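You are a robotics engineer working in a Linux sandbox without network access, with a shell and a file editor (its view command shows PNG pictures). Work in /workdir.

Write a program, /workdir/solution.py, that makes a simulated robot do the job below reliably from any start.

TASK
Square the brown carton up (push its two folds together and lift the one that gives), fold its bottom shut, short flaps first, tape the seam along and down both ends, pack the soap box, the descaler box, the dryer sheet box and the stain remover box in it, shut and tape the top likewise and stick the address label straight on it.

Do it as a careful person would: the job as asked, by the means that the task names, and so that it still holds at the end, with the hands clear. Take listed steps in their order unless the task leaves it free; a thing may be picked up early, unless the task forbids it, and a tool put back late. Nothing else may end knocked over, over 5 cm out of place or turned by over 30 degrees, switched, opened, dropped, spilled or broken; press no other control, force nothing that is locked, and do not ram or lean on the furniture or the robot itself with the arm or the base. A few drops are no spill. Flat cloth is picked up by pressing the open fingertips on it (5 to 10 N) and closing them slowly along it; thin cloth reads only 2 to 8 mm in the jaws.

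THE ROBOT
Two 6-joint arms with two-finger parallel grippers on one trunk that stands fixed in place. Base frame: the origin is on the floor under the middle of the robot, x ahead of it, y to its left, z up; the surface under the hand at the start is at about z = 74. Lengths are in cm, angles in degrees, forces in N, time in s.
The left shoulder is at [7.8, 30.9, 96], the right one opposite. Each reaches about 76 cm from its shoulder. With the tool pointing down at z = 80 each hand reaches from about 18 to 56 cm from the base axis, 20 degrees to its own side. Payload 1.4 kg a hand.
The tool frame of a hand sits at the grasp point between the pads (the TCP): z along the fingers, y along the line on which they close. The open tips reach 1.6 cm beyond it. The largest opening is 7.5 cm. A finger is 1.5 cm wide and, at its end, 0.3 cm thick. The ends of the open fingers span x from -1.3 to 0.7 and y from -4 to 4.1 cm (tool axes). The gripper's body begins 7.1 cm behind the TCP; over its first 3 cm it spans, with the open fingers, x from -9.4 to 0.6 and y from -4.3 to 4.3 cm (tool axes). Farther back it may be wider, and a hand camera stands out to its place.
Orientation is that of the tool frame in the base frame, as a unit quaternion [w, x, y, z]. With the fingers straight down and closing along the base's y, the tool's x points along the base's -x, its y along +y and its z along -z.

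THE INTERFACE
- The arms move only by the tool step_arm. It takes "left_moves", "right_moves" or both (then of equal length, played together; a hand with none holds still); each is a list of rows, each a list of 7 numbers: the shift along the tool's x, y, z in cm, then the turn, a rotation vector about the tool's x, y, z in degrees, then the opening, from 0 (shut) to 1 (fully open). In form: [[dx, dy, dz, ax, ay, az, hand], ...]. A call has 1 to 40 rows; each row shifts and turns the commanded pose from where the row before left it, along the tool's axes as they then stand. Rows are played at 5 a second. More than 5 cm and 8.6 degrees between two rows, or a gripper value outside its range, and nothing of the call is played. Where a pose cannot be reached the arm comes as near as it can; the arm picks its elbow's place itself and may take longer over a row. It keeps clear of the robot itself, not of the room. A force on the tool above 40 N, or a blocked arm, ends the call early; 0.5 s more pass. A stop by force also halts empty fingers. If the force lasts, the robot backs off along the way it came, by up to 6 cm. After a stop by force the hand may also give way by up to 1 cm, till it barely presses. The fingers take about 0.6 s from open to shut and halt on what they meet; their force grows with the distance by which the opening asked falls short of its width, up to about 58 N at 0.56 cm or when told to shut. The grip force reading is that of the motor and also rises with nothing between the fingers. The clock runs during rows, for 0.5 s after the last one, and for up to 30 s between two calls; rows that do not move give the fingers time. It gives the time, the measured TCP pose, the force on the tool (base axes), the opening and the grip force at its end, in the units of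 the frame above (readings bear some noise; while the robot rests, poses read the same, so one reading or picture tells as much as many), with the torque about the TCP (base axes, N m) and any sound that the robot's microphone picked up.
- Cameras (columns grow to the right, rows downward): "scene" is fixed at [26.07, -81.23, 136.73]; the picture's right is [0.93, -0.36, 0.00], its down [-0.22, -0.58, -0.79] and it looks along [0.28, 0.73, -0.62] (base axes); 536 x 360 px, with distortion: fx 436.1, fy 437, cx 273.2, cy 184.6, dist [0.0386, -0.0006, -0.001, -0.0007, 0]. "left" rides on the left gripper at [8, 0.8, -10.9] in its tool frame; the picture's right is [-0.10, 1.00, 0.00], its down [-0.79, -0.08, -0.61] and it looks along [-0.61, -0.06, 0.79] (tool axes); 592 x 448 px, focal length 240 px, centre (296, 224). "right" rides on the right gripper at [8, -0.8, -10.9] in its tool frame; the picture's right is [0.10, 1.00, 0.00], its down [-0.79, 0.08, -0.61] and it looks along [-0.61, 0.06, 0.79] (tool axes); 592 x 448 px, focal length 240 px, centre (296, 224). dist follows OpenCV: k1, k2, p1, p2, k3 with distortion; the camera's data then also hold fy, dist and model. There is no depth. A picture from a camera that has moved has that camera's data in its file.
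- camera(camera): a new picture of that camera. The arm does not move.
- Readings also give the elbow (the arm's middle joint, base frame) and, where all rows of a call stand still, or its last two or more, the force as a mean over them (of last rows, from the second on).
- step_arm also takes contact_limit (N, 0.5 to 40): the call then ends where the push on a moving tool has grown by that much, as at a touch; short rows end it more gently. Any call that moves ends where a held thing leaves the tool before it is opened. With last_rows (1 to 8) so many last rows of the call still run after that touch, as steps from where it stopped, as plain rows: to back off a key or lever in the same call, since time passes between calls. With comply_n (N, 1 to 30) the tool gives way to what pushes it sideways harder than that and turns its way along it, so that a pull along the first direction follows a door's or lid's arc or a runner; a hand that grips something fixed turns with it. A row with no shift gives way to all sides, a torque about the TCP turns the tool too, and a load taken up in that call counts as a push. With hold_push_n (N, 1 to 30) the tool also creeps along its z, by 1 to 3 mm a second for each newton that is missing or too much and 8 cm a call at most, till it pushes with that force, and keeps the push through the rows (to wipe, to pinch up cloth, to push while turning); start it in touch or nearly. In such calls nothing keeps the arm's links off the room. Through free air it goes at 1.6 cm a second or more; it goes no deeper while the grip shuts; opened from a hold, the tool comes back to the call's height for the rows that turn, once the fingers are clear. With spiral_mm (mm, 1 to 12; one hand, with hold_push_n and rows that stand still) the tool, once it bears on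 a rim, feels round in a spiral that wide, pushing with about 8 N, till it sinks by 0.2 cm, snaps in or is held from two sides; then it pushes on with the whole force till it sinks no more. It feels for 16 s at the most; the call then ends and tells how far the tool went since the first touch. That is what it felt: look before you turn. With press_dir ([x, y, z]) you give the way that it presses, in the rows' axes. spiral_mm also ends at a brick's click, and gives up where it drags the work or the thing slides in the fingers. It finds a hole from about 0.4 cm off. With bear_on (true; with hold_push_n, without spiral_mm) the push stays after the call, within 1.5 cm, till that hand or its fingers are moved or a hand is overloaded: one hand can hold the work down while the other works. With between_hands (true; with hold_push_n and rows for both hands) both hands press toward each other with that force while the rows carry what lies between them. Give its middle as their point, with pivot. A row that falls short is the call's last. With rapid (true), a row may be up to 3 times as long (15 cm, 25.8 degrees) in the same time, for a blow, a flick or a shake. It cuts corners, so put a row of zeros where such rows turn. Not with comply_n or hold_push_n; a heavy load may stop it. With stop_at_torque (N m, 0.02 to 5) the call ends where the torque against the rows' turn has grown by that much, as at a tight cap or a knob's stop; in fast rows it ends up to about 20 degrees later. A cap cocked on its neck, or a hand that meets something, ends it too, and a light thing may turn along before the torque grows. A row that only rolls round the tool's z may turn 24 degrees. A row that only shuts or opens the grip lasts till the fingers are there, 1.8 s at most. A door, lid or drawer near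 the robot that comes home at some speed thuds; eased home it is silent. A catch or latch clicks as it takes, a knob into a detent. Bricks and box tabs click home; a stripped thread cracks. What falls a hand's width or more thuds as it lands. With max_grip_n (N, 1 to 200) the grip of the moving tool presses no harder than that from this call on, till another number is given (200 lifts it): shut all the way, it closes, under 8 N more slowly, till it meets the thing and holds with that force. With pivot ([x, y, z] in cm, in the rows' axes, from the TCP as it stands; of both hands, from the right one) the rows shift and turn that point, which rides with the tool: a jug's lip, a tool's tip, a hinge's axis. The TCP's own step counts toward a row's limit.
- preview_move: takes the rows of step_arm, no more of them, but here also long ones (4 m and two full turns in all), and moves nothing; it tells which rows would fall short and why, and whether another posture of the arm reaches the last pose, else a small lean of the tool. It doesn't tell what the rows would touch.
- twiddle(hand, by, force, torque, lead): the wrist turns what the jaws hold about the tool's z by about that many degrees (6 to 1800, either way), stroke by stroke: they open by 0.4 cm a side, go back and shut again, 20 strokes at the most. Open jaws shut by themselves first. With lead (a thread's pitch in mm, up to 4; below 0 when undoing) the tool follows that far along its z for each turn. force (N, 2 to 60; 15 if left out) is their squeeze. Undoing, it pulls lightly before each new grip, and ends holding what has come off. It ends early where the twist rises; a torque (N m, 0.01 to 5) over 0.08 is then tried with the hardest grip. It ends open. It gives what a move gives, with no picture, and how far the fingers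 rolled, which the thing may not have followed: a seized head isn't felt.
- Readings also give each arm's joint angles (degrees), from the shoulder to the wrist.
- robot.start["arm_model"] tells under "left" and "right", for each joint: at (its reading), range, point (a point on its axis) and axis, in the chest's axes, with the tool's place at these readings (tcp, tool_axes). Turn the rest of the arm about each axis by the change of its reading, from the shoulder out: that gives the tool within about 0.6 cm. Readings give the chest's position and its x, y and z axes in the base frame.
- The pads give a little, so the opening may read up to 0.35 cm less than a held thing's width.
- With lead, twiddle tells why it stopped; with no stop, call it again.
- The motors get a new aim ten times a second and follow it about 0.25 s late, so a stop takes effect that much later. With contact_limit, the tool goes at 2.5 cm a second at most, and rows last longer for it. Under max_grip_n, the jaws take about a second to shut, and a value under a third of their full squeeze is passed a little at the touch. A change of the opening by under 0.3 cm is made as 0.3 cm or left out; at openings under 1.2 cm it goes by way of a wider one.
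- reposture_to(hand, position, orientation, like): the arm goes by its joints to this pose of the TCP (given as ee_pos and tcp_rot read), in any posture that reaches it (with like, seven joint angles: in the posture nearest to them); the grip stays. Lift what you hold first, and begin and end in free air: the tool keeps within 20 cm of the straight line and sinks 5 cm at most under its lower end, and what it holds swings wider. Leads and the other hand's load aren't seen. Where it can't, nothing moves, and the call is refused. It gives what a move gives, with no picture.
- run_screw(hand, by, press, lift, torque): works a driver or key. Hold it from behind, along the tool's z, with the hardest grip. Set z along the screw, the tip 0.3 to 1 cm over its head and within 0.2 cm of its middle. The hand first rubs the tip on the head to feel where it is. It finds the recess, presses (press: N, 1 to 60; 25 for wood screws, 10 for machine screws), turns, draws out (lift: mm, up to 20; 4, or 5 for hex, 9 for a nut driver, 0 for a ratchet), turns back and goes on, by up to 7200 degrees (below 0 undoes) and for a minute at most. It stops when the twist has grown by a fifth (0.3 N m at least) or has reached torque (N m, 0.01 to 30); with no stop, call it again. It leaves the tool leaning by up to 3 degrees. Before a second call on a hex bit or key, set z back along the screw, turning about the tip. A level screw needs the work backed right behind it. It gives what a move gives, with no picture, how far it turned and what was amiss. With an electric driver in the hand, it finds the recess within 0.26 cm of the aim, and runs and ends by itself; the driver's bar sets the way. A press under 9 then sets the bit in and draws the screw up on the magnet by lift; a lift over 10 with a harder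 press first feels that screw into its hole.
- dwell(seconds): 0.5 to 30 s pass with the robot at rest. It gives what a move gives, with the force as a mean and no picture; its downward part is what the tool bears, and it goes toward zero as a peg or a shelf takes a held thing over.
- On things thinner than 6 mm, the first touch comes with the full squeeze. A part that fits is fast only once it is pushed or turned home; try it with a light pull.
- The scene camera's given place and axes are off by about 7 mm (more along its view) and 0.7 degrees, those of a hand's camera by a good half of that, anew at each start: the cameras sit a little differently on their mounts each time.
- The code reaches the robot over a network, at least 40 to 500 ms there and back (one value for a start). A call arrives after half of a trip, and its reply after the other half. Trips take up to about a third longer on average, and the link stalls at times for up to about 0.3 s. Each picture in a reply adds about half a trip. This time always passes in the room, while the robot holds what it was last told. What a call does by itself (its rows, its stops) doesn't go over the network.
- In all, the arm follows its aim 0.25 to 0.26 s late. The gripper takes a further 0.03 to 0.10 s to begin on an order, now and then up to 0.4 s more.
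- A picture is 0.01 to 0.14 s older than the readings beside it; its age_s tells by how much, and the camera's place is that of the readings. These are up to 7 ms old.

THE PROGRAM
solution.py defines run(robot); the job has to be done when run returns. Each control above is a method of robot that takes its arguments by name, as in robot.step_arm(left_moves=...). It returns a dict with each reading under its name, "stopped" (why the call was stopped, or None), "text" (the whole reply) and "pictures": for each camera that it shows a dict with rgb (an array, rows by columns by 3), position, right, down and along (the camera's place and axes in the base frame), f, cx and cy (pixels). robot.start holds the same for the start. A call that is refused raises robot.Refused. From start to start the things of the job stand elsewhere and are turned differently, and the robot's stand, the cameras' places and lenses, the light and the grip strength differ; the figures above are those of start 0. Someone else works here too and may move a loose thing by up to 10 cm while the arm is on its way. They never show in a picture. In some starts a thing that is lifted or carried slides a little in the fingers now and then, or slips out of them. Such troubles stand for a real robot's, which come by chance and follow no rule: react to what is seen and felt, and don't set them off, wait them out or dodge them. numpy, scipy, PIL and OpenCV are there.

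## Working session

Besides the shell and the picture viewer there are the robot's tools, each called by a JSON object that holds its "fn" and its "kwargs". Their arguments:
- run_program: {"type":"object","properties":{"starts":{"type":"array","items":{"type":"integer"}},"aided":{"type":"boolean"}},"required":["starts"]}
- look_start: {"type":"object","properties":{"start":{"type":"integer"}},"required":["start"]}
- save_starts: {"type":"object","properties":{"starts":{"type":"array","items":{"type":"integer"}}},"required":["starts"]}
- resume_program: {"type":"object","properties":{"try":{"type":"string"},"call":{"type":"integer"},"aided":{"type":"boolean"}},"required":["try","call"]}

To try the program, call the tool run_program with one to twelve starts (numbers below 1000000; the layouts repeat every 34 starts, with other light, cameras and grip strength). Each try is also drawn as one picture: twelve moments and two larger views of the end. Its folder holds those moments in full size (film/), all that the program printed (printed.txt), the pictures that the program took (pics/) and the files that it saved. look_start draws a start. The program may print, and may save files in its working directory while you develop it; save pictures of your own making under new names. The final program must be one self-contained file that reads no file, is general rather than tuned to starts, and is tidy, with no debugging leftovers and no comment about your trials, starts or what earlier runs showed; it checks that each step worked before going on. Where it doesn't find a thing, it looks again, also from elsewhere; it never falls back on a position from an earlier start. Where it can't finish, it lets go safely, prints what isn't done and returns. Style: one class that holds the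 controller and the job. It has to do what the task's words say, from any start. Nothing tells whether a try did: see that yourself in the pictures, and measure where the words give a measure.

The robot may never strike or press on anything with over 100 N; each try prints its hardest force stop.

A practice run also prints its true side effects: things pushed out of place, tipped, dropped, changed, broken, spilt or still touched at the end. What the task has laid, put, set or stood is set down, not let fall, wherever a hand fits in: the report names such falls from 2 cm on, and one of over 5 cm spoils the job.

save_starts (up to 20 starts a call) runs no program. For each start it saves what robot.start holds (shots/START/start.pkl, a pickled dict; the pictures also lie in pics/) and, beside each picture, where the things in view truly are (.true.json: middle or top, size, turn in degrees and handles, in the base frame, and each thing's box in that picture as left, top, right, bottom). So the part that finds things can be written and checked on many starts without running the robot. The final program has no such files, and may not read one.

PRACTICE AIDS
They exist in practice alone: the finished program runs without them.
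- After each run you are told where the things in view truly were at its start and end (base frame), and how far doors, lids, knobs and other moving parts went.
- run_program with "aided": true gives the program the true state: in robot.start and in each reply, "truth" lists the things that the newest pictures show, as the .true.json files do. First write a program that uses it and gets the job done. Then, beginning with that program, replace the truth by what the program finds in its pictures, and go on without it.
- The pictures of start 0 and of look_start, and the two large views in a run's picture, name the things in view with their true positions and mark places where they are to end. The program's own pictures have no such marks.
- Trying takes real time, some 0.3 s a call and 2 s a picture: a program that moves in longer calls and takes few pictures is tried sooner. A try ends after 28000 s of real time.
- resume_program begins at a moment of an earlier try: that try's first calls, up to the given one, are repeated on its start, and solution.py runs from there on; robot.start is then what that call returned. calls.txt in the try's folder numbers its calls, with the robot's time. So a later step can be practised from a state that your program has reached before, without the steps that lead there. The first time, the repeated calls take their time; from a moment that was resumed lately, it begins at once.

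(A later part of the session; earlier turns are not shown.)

```bash
cd /workdir; ls; ls runs | tail -8; echo ------; cat solution.py
```

```text
dev
pics
runs
shots
solution.py
start0
tmp
tools_mont.py
026_start3
027_start3
028_start3
029_start3
030_start3
031_start3
032_start3
033_start3
------
import sys; sys.path.insert(0,'/workdir/dev')
from ctl import *
def run(robot):
    c=C(robot,'/workdir/runs/032_start3/a.pkl')
    o=A(43,-3,91.65); G=rot(Z,27)
    P=lambda x,y,z:o+G@A(x,y,z)
    def pinch(b,x=-6.5,g=0,F=A(0,0,0),at=None,M=0,pose=None):
        oo,GG=pose or (o,G)
        Q=GG@rot(X,-b); p=oo+GG@A(0,-7.5,0)+Q@A(x,-0.15,4.0)
        Mv=-GG@X*M+(np.cross(at-p,F) if at is not None else 0)
        return (*lean('right',p,Q@down(0,69),F,M=Mv),g)
    RR={'left':G@down(-80,33),'right':G@down(50,40)}
    def fold(h,a,M,x,r=6.0,off=0.5):
        a=np.radians(a); s=SIDE[h]
        p=P(x,s*(7.5-r*np.sin(a)+off*np.cos(a)),r*np.cos(a)+off*np.sin(a)); n=G@A(0,-s*np.cos(a),-np.sin(a))
        return (*lean(h,p,RR[h],n*M/r),0),n*M/r,p,n
    c.move(right=pinch(66,F=A(0,0,-4),M=40),step=1,turn=4,wait=1); c.cpose()
    RV=G@rot(X,-12)@down(0,20)
    c.joint(left=(P(3,12,9),RV,0)); c.move(left=(P(3,8.8,6),RV,0))
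    bias={h:np.zeros(3) for h in H}
    for v,hh,a,b in ((7,6,10,66),(5.5,5.9,22,66),(4.2,5.6,33,66),(3,4.8,45,66),(2.2,3.4,60,45),(1.7,1.8,75,42),(1.6,0.4,90,42)):
        n=G@A(0,-np.cos(np.radians(a)),-np.sin(np.radians(a)))*8*min(1,a/15); p=P(3,v,hh)
        l=lean('left',p,RV,n); r=pinch(b,F=-n*A(1,1,0)-Z*3,at=p,M=30*(b-35)/31)
        c.move(left=(l[0]+bias['left'],l[1]),right=(r[0]+bias['right'],r[1]),step=1,wait=1); c.cpose()
        if not c.quiet:
            bias['left']+=0.8*(p-c.tip('left')); bias['right']+=0.6*(pinch(b)[0]-c.tip('right'))*A(1,1,0)
            print('   ',G.T@(c.tip('left')-o),'bias',G.T@bias['left'],G.T@bias['right'])
    c.move(left=[(P(3,2,2),RV),(P(3,5,6),RV),(P(2,7,7),RR['left'])],right=pinch(36)); c.cpose()
    c.move(right=(None,None,0.4),wait=2); c.move(right=[pinch(36,-13,g=0.4),(P(-13,-12,7),RR['right'],0)]); c.cpose()
    for ss in (((15,0),(30,0),(40,3),(50,10)),((60,18),(75,27)),((90,38),),((90,50),)):
        c.move(**{h:[fold(h,a,M,2*s)[0] for a,M in ss] for h,s in SIDE.items()},step=1.5,wait=1); c.cpose()
    c.pic('scene')
    c.move(**{h:[fold(h,a,M,2*s)[0] for a,M in((85,30),(60,6),(30,0))]+[(P(2*s,s*11,9),RR[h],0)] for h,s in SIDE.items()}); c.cpose()
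    t=c.T['red tape gun']; F=rot(Z,t['yaw']); og=A(*t['handles'][0])
    Pg=lambda x,y,z:og+F@A(x,y,z)
    c.joint(right=(Pg(-3,0,14),F@down(0,35),1),left=(A(30,12,102),down(-20,30),1))
    c.move(right=[(Pg(-1,0,4),F@down(0,35),1),(Pg(3.5,0,-2.0),F@down(0,35),1)],step=1.5); c.gun(); c.pic('right')
    c.move(right=(None,None,0),wait=4); c.gun(); c.save('b')
```

```bash
cd /workdir; cat dev/kin.py; echo ------; cat dev/ctl.py; echo -----; cat dev/dry.py
```

```text
import numpy as np
from scipy.spatial.transform import Rotation as Rot
def A(*a): return np.array(a,float)
def unit(v): v=np.asarray(v,float); return v/np.linalg.norm(v)
def rot(axis,deg): return Rot.from_rotvec(unit(axis)*np.radians(deg)).as_matrix()
X,Y,Z=np.eye(3)
SIDE={'left':1,'right':-1}
LO=A(-148,-88,2,-88,-88,-118); HI=A(148,118,175,88,88,118)
def fk(h,q):
    """q: yaw(left-handed free), shoulder, elbow, pitch, swing, roll (own convention)"""
    q=np.radians(q)
    Rz=rot(Z,np.degrees(q[0]))
    r=2+26.4*np.sin(q[1]); z=96+26.4*np.cos(q[1]); el=A(r,0,z)
    a=q[1]+q[2]
    r+=24.5*np.sin(a)-6*np.cos(a); z+=24.5*np.cos(a)+6*np.sin(a); j4=A(r,0,z)
    a+=q[3]
    r+=7.4*np.sin(a); z+=7.4*np.cos(a)
    R=rot(Y,np.degrees(a))@rot(X,np.degrees(q[4]))@rot(Z,np.degrees(q[5]))
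    w=A(r,0,z)
    b=A(6,30*SIDE[h],0)
    return b+Rz@(w+R@A(4.4,0,16.62)),Rz@R,[b+Rz@v for v in (el,j4,w)]
def ik(h,p,R):
    w=p-R@A(4.4,0,16.62)-A(6,30*SIDE[h],96)
    q0=np.degrees(np.arctan2(w[1],w[0]))
    M=rot(Z,-q0)@R
    a=np.arctan2(M[0,2],M[2,2])
    if a<-np.pi/2: a+=2*np.pi
    q4=-np.degrees(np.arcsin(np.clip(M[1,2],-1,1)))
    q5=np.degrees(np.arctan2(M[1,0],M[1,1]))
    r=np.hypot(w[0],w[1])-2-7.4*np.sin(a); z=w[2]-7.4*np.cos(a)
    d=np.hypot(r,z); L1=26.4; L2=np.hypot(24.5,6)
    c=(d*d-L1*L1-L2*L2)/(2*L1*L2)
    over=max(0,d-(L1+L2))
    e=np.arccos(np.clip(c,-1,1))
    q1=np.arctan2(r,z)-np.arctan2(L2*np.sin(e),L1+L2*np.cos(e))
    q2=e+np.arctan2(6,24.5)
    q=A(q0,np.degrees(q1),np.degrees(q2),np.degrees(a-q1-q2),q4,q5)
    lo=LO.copy(); lo[2]=25
    m=min((q-lo).min(),(HI-q).min())-over*5
    return q,m
HULL=A((-0.3,0,1,1),(-2.3,0,-3.5,2.5),(-2,2.5,-8.5,2.3),(-2,-2.5,-8.5,2.3),(-7,2.5,-8.5,2.3),(-7,-2.5,-8.5,2.3),(-4.4,0,-12,3.5),(8,0,-11.5,2.7),(2.5,0,-12.5,2),(-4.4,0,-16.6,4))
def spheres(h,p,R):
    q=ik(h,p,R)[0]; el,j4,w=fk(h,q)[2]
    return np.vstack([p+HULL[:,:3]@R.T,j4,(j4*2+el)/3]),np.r_[HULL[:,3],4,3]
def trunk_gap(h,p,R):
    S,r=spheres(h,p,R)
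    return (np.hypot(np.maximum(S[:,0]-15.3,0),np.maximum(np.abs(S[:,2]-88.3)-1,0))-r).min()
def table_gap(h,p,R):
    S,r=spheres(h,p,R); return (S[2:,2]-r[2:]-74).min()
def arm_gap(l,r):
    a,ra=spheres('left',*l[:2]); b,rb=spheres('right',*r[:2])
    return (np.linalg.norm(a[:,None]-b[None],axis=2)-ra[:,None]-rb[None]).min()
def quat2R(q): return Rot.from_quat([q[1],q[2],q[3],q[0]]).as_matrix()
def frame(z,x):
    z=unit(z); x=unit(np.asarray(x,float)-z*np.dot(x,z)); return np.column_stack([x,np.cross(z,x),z])
if __name__=='__main__':
    import pickle
    for s in [0,5,18]:
        d=pickle.load(open(f'/workdir/shots/{s}/start.pkl','rb'))
        for h in SIDE:
            p=A(*d[h+'_ee_pos']);R=quat2R(d[h+'_tcp_rot'])
            q,m=ik(h,p,R); print(h,q.round(1),d[h+'_joint angles'],(fk(h,q)[0]-p).round(2))
------
import sys,os,pickle,json; sys.path.insert(0,'/workdir/dev')
from kin import *
import cv2
np.set_printoptions(precision=1,suppress=True,linewidth=200)
H=('left','right')
TIP=A(-0.3,0,1.6)
def down(yaw=0,tilt=0,roll=0): return rot(Z,yaw)@rot(Y,180-tilt)@rot(Z,roll)
def slerp(R0,R1,t): return R0@Rot.from_rotvec(Rot.from_matrix(R0.T@R1).as_rotvec()*t).as_matrix()
def angle(R0,R1): return np.degrees(Rot.from_matrix(R0.T@R1).magnitude())
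KP=A(80,80,80,10,10,10)
def jac(h,q,off=TIP):
    p,R,_=fk(h,q); p=p+R@off; J=np.zeros((6,6))
    for i in range(6):
        d=np.zeros(6); d[i]=1e-3
        p1,R1,_=fk(h,q+d); J[:3,i]=(p1+R1@off-p)/np.radians(1e-3)/100
        J[3:,i]=Rot.from_matrix(R1@R.T).as_rotvec()/np.radians(1e-3)
    return J
def lean(h,p,R,F,off=TIP,M=(0,0,0)):
    '''tip aim at which the hand, standing at p,R, pushes with F'''
    q=ik(h,p-R@off,R)[0]
    p1,R1,_=fk(h,q+np.degrees(jac(h,q,off).T@np.r_[F,np.array(M,float)/100]/KP))
    return p1+R1@off,R1
def readlog(f):
    L=[]
    with open(f,'rb') as o:
        while True:
            try: L.append(pickle.load(o))
            except EOFError: return L
class C:
    def __init__(s,robot,load=None):
        s.robot=robot; s.r=robot.start; s.n=0; s.T={}; s.v={}; s.quiet=False
        s.aim={h:(*s.pose(h),1.0) for h in H}
        s.note(s.r)
        if type(robot).__name__=='M': robot.c=s; s.quiet=True
        if load:
            d=pickle.load(open(load,'rb')); s.aim=d['aim']; s.n=d['n']; s.v=d['v']; s.T=d['T']
            if 'left_ee_pos' not in s.r or s.quiet: s.r=d['r']; s.T={**s.T,**d['T']} if s.quiet else s.T
    def save(s,name):
        if s.quiet: return
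        r={k:v for k,v in s.r.items() if k!='pictures'}
        pickle.dump(dict(aim=s.aim,n=s.n,v=s.v,T=s.T,r=r),open(f'{name}.pkl','wb')); print('CKPT',name,'call',s.n)
    def note(s,r):
        for t in r.get('truth',[]): s.T[t['name']]=dict(t,n=s.n)
    def call(s,f,**kw):
        r=getattr(s.robot,f)(**kw); s.n+=1; s.note(r)
        if 'left_ee_pos' in r:
            s.r=r
            if not s.quiet:
              with open('log.pkl','ab') as o: pickle.dump((s.n,dict(s.aim),{k:v for k,v in r.items() if k!='pictures'}),o)
        return r
    def pose(s,h): return A(*s.r[h+'_ee_pos']),quat2R(s.r[h+'_tcp_rot'])
    def tip(s,h): p,R=s.pose(h); return p+R@TIP
    def force(s,h): return A(*s.r[h+'_force'])
    def sync(s,h): s.aim[h]=(*s.pose(h),s.aim[h][2])
    def play(s,P,**kw):
        """P: hand -> list of (p,R,g), one a row"""
        n=len(next(iter(P.values())))
        for h in P:
            m=min(ik(h,p,R)[1] for p,R,g in P[h])
            if m<1: print('  !!',s.n+1,h,'margin %.1f'%m,min((ik(h,p,R) for p,R,g in P[h]),key=lambda a:a[1])[0])
            if m<-15 and not s.quiet: raise RuntimeError('unreachable')
            g=min(trunk_gap(h,p,R) for p,R,_ in P[h]); g2=min(table_gap(h,p,R) for p,R,_ in P[h])
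            if min(g,g2)<0.5: print('  !!',s.n+1,h,'trunk %.1f table %.1f'%(g,g2))
        g=min(arm_gap(*[P[h][k] if h in P else s.aim[h] for h in H]) for k in range(n))
        if g<1: print('  !!',s.n+1,'arms %.1f'%g)
        for i in range(0,n,40):
            args={}
            for h in P:
                seq=[s.aim[h]]+P[h][i:i+40]
                args[h+'_moves']=[[*map(float,a[1].T@(b[0]-a[0])),*map(float,np.degrees(Rot.from_matrix(a[1].T@b[1]).as_rotvec())),float(b[2])] for a,b in zip(seq,seq[1:])]
                s.aim[h]=seq[-1]
            r=s.call('step_arm',**args,**kw)
            extra={k:v for k,v in r.items() if not k.startswith(('left_','right_','chest')) and k not in('t','text','truth','pictures','stopped','arm_model','stops so far') and 'joints allow' not in k}
            if extra: print('  ',str(extra)[:250])
            if r['stopped'] or any('out of reach' in k for k in r):
                print('  STOP',r['stopped'])
                for h in P: s.sync(h)
                return False
        return True
    def move(s,left=None,right=None,step=3,turn=7,wait=0,tip=True,log=True,**kw):
        W={h:(w if isinstance(w,list) else [w]) for h,w in(('left',left),('right',right)) if w is not None}
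        off=TIP if tip is True else (A(0,0,0) if tip is False else tip)
        P={h:[] for h in W}; cur={h:(s.aim[h][0]+s.aim[h][1]@off,*s.aim[h][1:]) for h in W}
        for k in range(max(map(len,W.values()))):
            nxt={}
            for h in W:
                w=tuple(W[h][min(k,len(W[h])-1)])+(None,None)
                nxt[h]=tuple(c if a is None else (np.array(a,float) if j<2 else a) for j,(a,c) in enumerate(zip(w,cur[h])))
            n=int(np.ceil(max(max(np.linalg.norm(nxt[h][0]-cur[h][0])/step,angle(cur[h][1],nxt[h][1])/turn,1) for h in W)-1e-6))
            for h in W:
                for j in range(1,n+1):
                    R=slerp(cur[h][1],nxt[h][1],j/n)
                    P[h].append((cur[h][0]+(nxt[h][0]-cur[h][0])*j/n-R@off,R,cur[h][2]+(nxt[h][2]-cur[h][2])*j/n))
            cur=nxt
        for h in W: P[h]+=[P[h][-1]]*wait
        ok=s.play(P,**kw)
        if log: s.log(*W)
        return ok
    def joint(s,**W):
        """joint-space move to tip poses"""
        Q={}
        for h,w in W.items():
            Q[h]=(ik(h,*s.aim[h][:2])[0],ik(h,np.array(w[0],float)-w[1]@TIP,w[1])[0],w[2] if len(w)>2 else s.aim[h][2])
        n=2
        while True:
            P={h:[(*fk(h,a+(b-a)*j/n)[:2],g) for j in range(n+1)] for h,(a,b,g) in Q.items()}
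            if all(np.linalg.norm(a[0]-b[0])<3.5 and angle(a[1],b[1])<7.5 for h in P for a,b in zip(P[h],P[h][1:])): break
            n+=1
        ok=s.play({h:P[h][1:] for h in P}); s.log(*W); return ok
    def log(s,*hs):
        o=f'#{s.n}'
        for h in hs or H:
            p,R=s.pose(h)
            o+=f' {h[0].upper()} tip{s.tip(h)} e{p-s.aim[h][0]} {angle(R,s.aim[h][1]):.0f}d F{s.force(h).round(0)} g{s.r[h+"_finger_gap"]:.2f}'
        if not s.quiet: print(o)
    def pic(s,c):
        return s.call('camera',camera=c)['pictures'][c]
    def carton(s):
        o=''
        for n,t in sorted(s.T.items()):
            if t['n']==s.n and n.startswith('brown carton'):
                k=''.join(w[0] if w!='bottom' else 'B' for w in n.split()[2:])
                if 'now' in t: o+=f' {k}:{t["now"]:.0f}'
                elif k=='': o+=f' c{t["centre"]} y{t["yaw"]:.0f} t{t["tilt"]}'
                else: o+=f' in{t["top"]} y{t["yaw"]:.0f}'
        if not s.quiet: print('   carton',o)
    def gun(s):
        t=s.T.get('red tape gun',{})
        if not s.quiet: print('   gun',s.n-t.get('n',0),{k:t.get(k) for k in('centre','yaw','tilt','handles','foot_top_z')})
    def cpose(s,show=True):
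        """carton centre, axes (u left, v front->back, w bottom->top), shear from the truth"""
        from scipy.optimize import least_squares
        M={'':(0,-7.6,0),'back wall':(0,7.6,0),'left wall':(10.65,0,0),'right wall':(-10.65,0,0)}
        for e,k in(('bottom',-1),('top',1)):
            M.update({f'front {e} flap':(0,-7.5,5.05*k),f'back {e} flap':(0,7.5,5.05*k),f'left {e} flap':(10.6,0,4.7*k),f'right {e} flap':(-10.6,0,4.7*k)})
        ns=[t['n'] for n,t in s.T.items() if n.startswith('brown carton')]; nn=max(k for k in ns if ns.count(k)>=4)
        a,b=[],[]
        for k,m in M.items():
            t=s.T.get(('brown carton '+k).strip())
            if t and t['n']>=nn: a.append(m); b.append(t['pivot'] if 'flap' in k else t['centre'])
        a,b=np.array(a),np.array(b)
        R0=Rot.align_vectors(b-b.mean(0),a-a.mean(0))[0]
        def res(x):
            q=a.copy(); q[:,0]+=a[:,1]*np.sin(x[6]); q[:,1]*=np.cos(x[6])
            return np.r_[(x[3:6]+Rot.from_rotvec(x[:3]).apply(q)-b).ravel(),x[6]*0.05]
        o=least_squares(res,np.r_[R0.as_rotvec(),b.mean(0),0]); x=o.x; R=Rot.from_rotvec(x[:3]).as_matrix()
        fl=' '.join(''.join(w[0] if w!='bottom' else 'B' for w in n.split()[2:-1])+':%.0f'%t['now'] for n,t in sorted(s.T.items()) if t['n']>=nn and n.endswith('flap'))
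        if show and not s.quiet: print(f'   carton c{x[3:6]} yaw {np.degrees(np.arctan2(-R[0,0],R[1,0])):.0f} u_z {np.degrees(np.arcsin(R[2,0])):.0f} w_el {np.degrees(np.arctan2(R[2,2],np.cross(R[:,0],Z)@R[:,2])):.0f} shear {np.degrees(x[6]):.0f} n{len(a)} {fl}')
        return x[3:6],R,np.degrees(x[6])
    def spring(s,h):
        """force of the tip on the world, from joint lag"""
        q=ik(h,*s.pose(h))[0]; d=np.radians(ik(h,*s.aim[h][:2])[0]-q)*KP; J=jac(h,q)[:3]
        W=1/A(1.0,1.5,1.5,0.2,0.1,0.1)
        return np.linalg.lstsq(J.T*W[:,None],d*W,rcond=None)[0]
-----
import sys,pickle,importlib.util; sys.path.insert(0,'/workdir/dev')
from ctl import *
from viz import truth
class M:
    mock=True
    class Refused(Exception): pass
    def __init__(s,n):
        s.start=pickle.load(open(f'/workdir/shots/{n%34}/start.pkl','rb')); s.start['truth']=list(truth(n).values())
    def state(s):
        r=dict(s.c.r); r['stopped']=None; r['truth']=[]
        r={k:v for k,v in r.items() if 'reach' not in k and 'stop' not in k}; r['stopped']=None
        for h in H:
            p,R,g=s.c.aim[h]; q=Rot.from_matrix(R).as_quat(); r[h+'_ee_pos']=list(p); r[h+'_tcp_rot']=[q[3],*q[:3]]
        return r
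    def step_arm(s,**k): return s.state()
    def dwell(s,**k): return s.state()
    def camera(s,camera): return {'pictures':s.start['pictures']}
sp=importlib.util.spec_from_file_location('sol','/workdir/solution.py'); m=importlib.util.module_from_spec(sp); sp.loader.exec_module(m)
r=M(int(sys.argv[1])); m.run(r); print('dry calls',r.c.n)
```

```bash
cd /workdir; ls runs/033_start3 runs/033_start3/*/ | head -50; sed -i 's/p=P(3,v,hh)/p=P(5,v,hh)/; s/P(3,12,9)/P(5,12,9)/; s/P(3,8.8,6)/P(5,8.8,6)/; s/P(3,2,2)/P(5,2,2)/; s/P(3,5,6)/P(5,5,6)/' solution.py; python dev/dry.py 3
```

```text
runs/033_start3:
b.pkl
calls.txt
film
film.png
log.pkl
pics
printed.txt
solution.py

runs/033_start3/film/:
00_169s.png
01_180s.png
02_180s.png
03_190s.png
04_190s.png
05_201s.png
06_201s.png
07_213s.png
08_213s.png
09_217s.png
10_217s.png
11_228s.png

runs/033_start3/pics/:
143_scene.json
143_scene.png
147_right.json
147_right.png
  !! 106 arms 0.7
  !! 107 arms 0.8
  !! 110 arms 0.7
dry calls 114
```

View /workdir/start0/pics/000_scene.png

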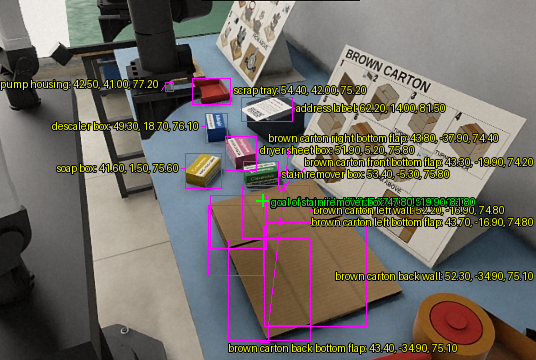

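{"fn": "resume_program", "kwargs": {"try": "032_start3", "call": 91, "aided": true}}

```text
start 3: the program ran to its end; ended at 232 s after 23 calls; force stops 0; side effects: parcel gun is still touched; picture: runs/034_start3/film.png
truly, at the start (base frame, cm): brown carton middle [42.4, -1.5, 74.2], turned -90.0 degrees; soap box middle [29.6, 16.2, 75.6], turned 169.0 degrees; brown carton inside top [37.9, -1.5, 81.8], turned -90.0 degrees; descaler box middle [44.7, 35.2, 76.1], turned 68.0 degrees; dryer sheet box middle [46.5, 22.9, 75.8], turned 116.0 degrees; stain remover box middle [57.9, 13.4, 75.8], turned -13.0 degrees; address label middle [56.9, 25.5, 81.5], turned -90.0 degrees; brown carton back bottom flap middle [33.5, -16.5, 75.1], turned to 0.0 degrees (shut 90.0, open 0.0); brown carton front bottom flap middle [33.5, -1.5, 74.2], turned to 0.0 degrees (shut 90.0, open 0.0); brown carton left bottom flap middle [33.9, 1.5, 74.8], turned to 0.0 degrees (shut 90.0, open 0.0); brown carton right bottom flap middle [33.9, -19.5, 74.4], turned to -0.0 degrees (shut 90.0, open 0.0); brown carton back wall middle [42.4, -16.5, 75.1], turned to 178.0 degrees (shut 90.0, open 0.0); brown carton left wall middle [42.4, 1.5, 74.8], turned to 2.0 degrees (shut 90.0, open 0.0); brown carton right wall middle [42.4, -19.5, 74.4], turned to 2.0 degrees (shut 90.0, open 0.0); brown carton back top flap middle [51.3, -16.5, 75.1], turned to 0.0 degrees (shut 90.0, open 0.0); brown carton front top flap middle [51.3, -1.5, 74.2], turned to 0.0 degrees (shut 90.0, open 0.0)
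truly, at the end (base frame, cm): brown carton middle [40.2, 3.7, 86.6], turned -156.0 degrees; soap box middle [29.4, 17.0, 75.6], turned 176.0 degrees; brown carton inside top [43.4, -3.3, 91.1], turned -156.0 degrees; dryer sheet box middle [46.5, 22.9, 75.8], turned 116.0 degrees; stain remover box middle [58.2, 14.2, 75.8], turned -23.0 degrees; address label middle [56.9, 25.5, 81.5], turned -90.0 degrees; red tape gun middle [47.3, -41.0, 76.9], turned 9.0 degrees; brown carton front bottom flap middle [41.4, 1.2, 94.3], turned to 47.4 degrees (shut 90.0, open 0.0); brown carton right bottom flap middle [37.1, -6.2, 91.5], turned to 87.3 degrees (shut 90.0, open 0.0); brown carton right wall middle [33.6, -7.7, 86.6], turned to 89.3 degrees (shut 90.0, open 0.0); brown carton left bottom flap middle [49.6, -0.5, 91.5], turned to 87.3 degrees (shut 90.0, open 0.0); brown carton back bottom flap middle [45.2, -7.8, 94.3], turned to 47.7 degrees (shut 90.0, open 0.0); brown carton front top flap middle [40.2, 3.7, 77.8], turned to 0.2 degrees (shut 90.0, open 0.0); brown carton left wall middle [53.1, 1.1, 86.6], turned to 89.3 degrees (shut 90.0, open 0.0); brown carton right top flap middle [33.6, -7.7, 78.2], turned to -0.0 degrees (shut 90.0, open 0.0); brown carton back wall middle [46.4, -10.4, 86.6], turned to 90.7 degrees (shut 90.0, open 0.0)
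truly, parts that move: brown carton back bottom flap turns from 90 (shut) to 0 (open) degrees: 0 at the start, 0 to 90.3 on the way, 47.7 at the end; brown carton front bottom flap turns from 90 (shut) to 0 (open) degrees: 0 at the start, 0 to 89.6 on the way, 47.4 at the end; brown carton left bottom flap turns from 90 (shut) to 0 (open) degrees: 0 at the start, 0 to 90 on the way, 87.3 at the end; brown carton right bottom flap turns from 90 (shut) to 0 (open) degrees: -0 at the start, -0 to 90 on the way, 87.3 at the end; brown carton back wall turns from 90 (shut) to 0 (open) degrees: 178 at the start, 90.7 to 178 on the way, 90.7 at the end; brown carton left wall turns from 90 (shut) to 0 (open) degrees: 2 at the start, 2 to 89.3 on the way, 89.3 at the end; brown carton right wall turns from 90 (shut) to 0 (open) degrees: 2 at the start, 2 to 89.3 on the way, 89.3 at the end; brown carton back top flap turns from 90 (shut) to 0 (open) degrees: 0 at the start, 0 to 6.4 on the way, 1.1 at the end
tip[46.5  1.3 92.2] e[0.8 2.1 2.7] 4d F[0. 5. 7.] g0.00 R tip[ 39.6 -10.9  94.4] e[1.  0.2 2.6] 6d F[-2. -3.  4.] g0.28
   carton c[43.7 -3.9 86.7] yaw -66 u_z -0 w_el -90 shear -1 n10 bB:45 fB:90 ft:-2 lB:90 lt:1 rB:90
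    [5.1 2.2 0.6] bias [-0.6 -3.7  0.8] [0.5 0.7 0. ]
#102 L tip[41.8  4.4 98.5] e[ 0.2  0.2 -0.2] 0d F[ 1. -2.  0.] g0.00 R tip[ 39.8 -11.1  94.8] e[ 0.2 -0.4 -0.1] 2d F[ 0. -0. -1.] g0.27
   carton c[43.5 -3.7 86.6] yaw -66 u_z -0 w_el -90 shear -1 n10 bB:37 bt:1 fB:44 lB:87 rB:87 rt:-0
#103 R tip[ 39.6 -10.8  94.8] e[ 0.  -0.2 -0.2] 1d F[-0. -1. -1.] g2.95
#104 R tip[ 36.8 -19.6  98.8] e[-0.  -0.   0.1] 0d F[-3.  1. -2.] g0.00
   carton c[43.5 -3.5 86.6] yaw -65 u_z 0 w_el -90 shear -1 n10 bB:37 fB:44 ft:-0 lB:87 lt:1 rB:87
#105 L tip[43.3  1.  95.8] e[0.  0.5 0.3] 0d F[-1.  1.  0.] g0.00 R tip[42.8 -6.8 96.1] e[ 0.7 -0.2  0.7] 2d F[ 2. -1.  2.] g0.00
   carton c[43.4 -3.3 86.6] yaw -66 u_z -0 w_el -90 shear -0 n10 bB:49 bt:1 fB:46 ft:1 lB:87 rB:88
  !! 106 arms 0.7
#106 L tip[43.6  0.6 94.2] e[0.5 0.6 2.3] 3d F[-2.  5.  5.] g0.00 R tip[42.4 -6.3 94.1] e[ 1.7 -0.3  2.2] 5d F[ 2. -5.  5.] g0.00
   carton c[43.4 -3.3 86.6] yaw -66 u_z 0 w_el -90 shear -0 n10 bB:71 bt:1 fB:65 ft:1 lB:88 rB:89
  !! 107 arms 0.8
#107 L tip[43.8  0.5 92.7] e[ 1.6 -0.3  3.7] 6d F[-2.  5. 10.] g0.00 R tip[42.3 -6.4 92.5] e[2.  0.3 3. ] 7d F[-0. -6.  6.] g0.00
   carton c[43.4 -3.4 86.6] yaw -66 u_z 0 w_el -90 shear -0 n10 bB:90 bt:1 fB:86 ft:-0 lB:90 rB:90
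#108 L tip[43.8  0.5 92.6] e[ 2.2 -0.9  4.4] 8d F[ 0.  3. 12.] g0.00 R tip[42.4 -6.4 92.4] e[2.6 0.8 3.7] 9d F[-2. -4.  9.] g0.00
   carton c[43.4 -3.4 86.6] yaw -66 u_z 0 w_el -90 shear -1 n10 bB:90 bt:1 fB:88 ft:-0 lB:90 rB:90
  !! 110 arms 0.7
#110 L tip[ 40.1   7.9 100.7] e[0.3 0.2 0. ] 0d F[-2.  1. -1.] g0.00 R tip[ 45.9 -13.6 100.7] e[-0.3  0.1  0. ] 0d F[-2.  1. -2.] g0.00
   carton c[43.3 -3.3 86.6] yaw -66 u_z -0 w_el -90 shear -1 n10 bB:48 bt:1 fB:47 ft:0 lB:87 rB:87
#111 R tip[ 35.6 -44.8  91. ] e[0.1 0.1 0.1] 0d F[ 2. -2.  0.] g7.50 L tip[ 30.3  12.2 102.1] e[0.3 0.3 0.1] 0d F[2. 0. 0.] g7.50
#112 R tip[ 41.4 -43.7  75. ] e[-0.5  0.1  0.1] 0d F[-1.  1.  1.] g7.50
   gun 0 {'centre': [47.3, -41.1, 76.9], 'yaw': 10.0, 'tilt': 0, 'handles': [[38.4, -44.4, 76.9]], 'foot_top_z': [74.0, 79.8]}
#114 R tip[ 41.5 -43.9  75. ] e[-0.4 -0.1  0.1] 0d F[ 0.  1. -0.] g2.18
   gun 0 {'centre': [47.3, -41.0, 76.9], 'yaw': 9.0, 'tilt': 0, 'handles': [[38.3, -44.2, 76.9]], 'foot_top_z': [74.0, 79.8]}
CKPT b call 114
```

```bash
cd /workdir; head -30 runs/034_start3/printed.txt
```

```text
#92 R tip[ 38.9 -10.   93.2] e[0.5 0.3 2. ] 7d F[ 1. -0.  4.] g0.27
   carton c[43.4 -3.6 86.6] yaw -65 u_z -0 w_el -90 shear -2 n10 bB:66 bt:1 fB:0 lB:87 rB:89 rt:-0
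#93 L tip[ 42.   10.2 100.7] e[-0.   0.2  0.1] 0d F[-3.  2. -2.] g0.00
#94 L tip[43.3  7.5 97.7] e[-0.1  0.4  0.1] 0d F[-0.  1.  0.] g0.00
#95 L tip[44.7  5.1 98. ] e[-1.   2.4 -0.6] 6d F[-2.  5.  0.] g0.00 R tip[38.8 -9.2 93.1] e[ 1.1 -2.2  2.5] 12d F[ 2. -5.  3.] g0.29
   carton c[43.1 -3.1 86.7] yaw -64 u_z -0 w_el -90 shear -2 n10 bB:69 bt:1 fB:10 lB:88 rB:89 rt:-0
    [5.1 6.4 6.3] bias [-0.1  0.5 -0.3] [ 0.1 -0.2  0. ]
#96 L tip[45.   4.3 97.8] e[-1.3  3.6 -0.1] 7d F[-4.  7.  3.] g0.00 R tip[38.8 -9.2 93. ] e[ 1.4 -3.5  2.5] 14d F[ 2. -7.  2.] g0.29
   carton c[43.1 -3.1 86.7] yaw -63 u_z -0 w_el -90 shear -2 n10 bB:70 bt:1 fB:18 lB:88 rB:89 rt:-0
    [5.1 5.6 6.2] bias [-0.2  0.4 -0.5] [ 0.1 -0.3  0. ]
#97 L tip[45.2  4.  97.6] e[-1.2  4.   1.1] 7d F[-4.  7.  6.] g0.00 R tip[38.9 -9.5 93. ] e[ 1.3 -3.2  2.4] 13d F[ 3. -4.  2.] g0.31
   carton c[43.3 -3.4 86.6] yaw -64 u_z -0 w_el -90 shear -2 n10 bB:70 bt:4 fB:18 lB:88 rB:89 rt:-0
    [5.1 5.2 6. ] bias [-0.3 -0.4 -0.8] [ 0.1 -0.3  0. ]
#98 L tip[45.2  3.9 95.8] e[-1.3  4.9  1.3] 9d F[-4.  9.  6.] g0.00 R tip[39.  -9.8 93. ] e[ 1.1 -2.9  2.3] 12d F[ 3. -7.  3.] g0.29
   carton c[43.5 -3.8 86.6] yaw -65 u_z -0 w_el -90 shear -2 n10 bB:70 bt:6 fB:18 lB:88 rB:89 rt:-0
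    [5.1 5.2 4.1] bias [-0.4 -2.1 -0.2] [ 0.2 -0.1  0. ]
  !! 99 arms 0.8
#99 L tip[46.3  1.8 94. ] e[-0.5  3.8  1.3] 6d F[-4.  7.  6.] g0.00 R tip[ 39.4 -10.6  94.1] e[ 1.5 -1.9  2.5] 10d F[ 2. -3.  1.] g0.29
   carton c[43.6 -3.9 86.6] yaw -65 u_z -0 w_el -90 shear -2 n10 bB:49 fB:62 ft:-2 lB:89 rB:89 rt:-0
    [5.1 2.8 2.3] bias [-0.5 -2.6  0.7] [0.3 0.1 0. ]
  !! 100 arms 0.3
#100 L tip[46.4  1.5 93.1] e[0.1 3.  2. ] 4d F[-1.  5.  7.] g0.00 R tip[ 39.4 -10.8  94.3] e[ 1.2 -0.9  2.5] 8d F[-2. -3.  2.] g0.29
   carton c[43.6 -3.9 86.6] yaw -66 u_z -0 w_el -90 shear -2 n10 bB:45 fB:75 ft:-2 lB:89 rB:88 rt:-0
    [5.1 2.4 1.5] bias [-0.5 -3.2  0.9] [0.4 0.4 0. ]
  !! 101 arms 0.4
#101 L tip[46.5  1.3 92.2] e[0.8 2.1 2.7] 4d F[0. 5. 7.] g0.00 R tip[ 39.6 -10.9  94.4] e[1.  0.2 2.6] 6d F[-2. -3.  4.] g0.28
   carton c[43.7 -3.9 86.7] yaw -66 u_z -0 w_el -90 shear -1 n10 bB:45 fB:90 ft:-2 lB:90 lt:1 rB:90
    [5.1 2.2 0.6] bias [-0.6 -3.7  0.8] [0.5 0.7 0. ]
#102 L tip[41.8  4.4 98.5] e[ 0.2  0.2 -0.2] 0d F[ 1. -2.  0.] g0.00 R tip[ 39.8 -11.1  94.8] e[ 0.2 -0.4 -0.1] 2d F[ 0. -0. -1.] g0.27
   carton c[43.5 -3.7 86.6] yaw -66 u_z -0 w_el -90 shear -1 n10 bB:37 bt:1 fB:44 lB:87 rB:87 rt:-0
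```

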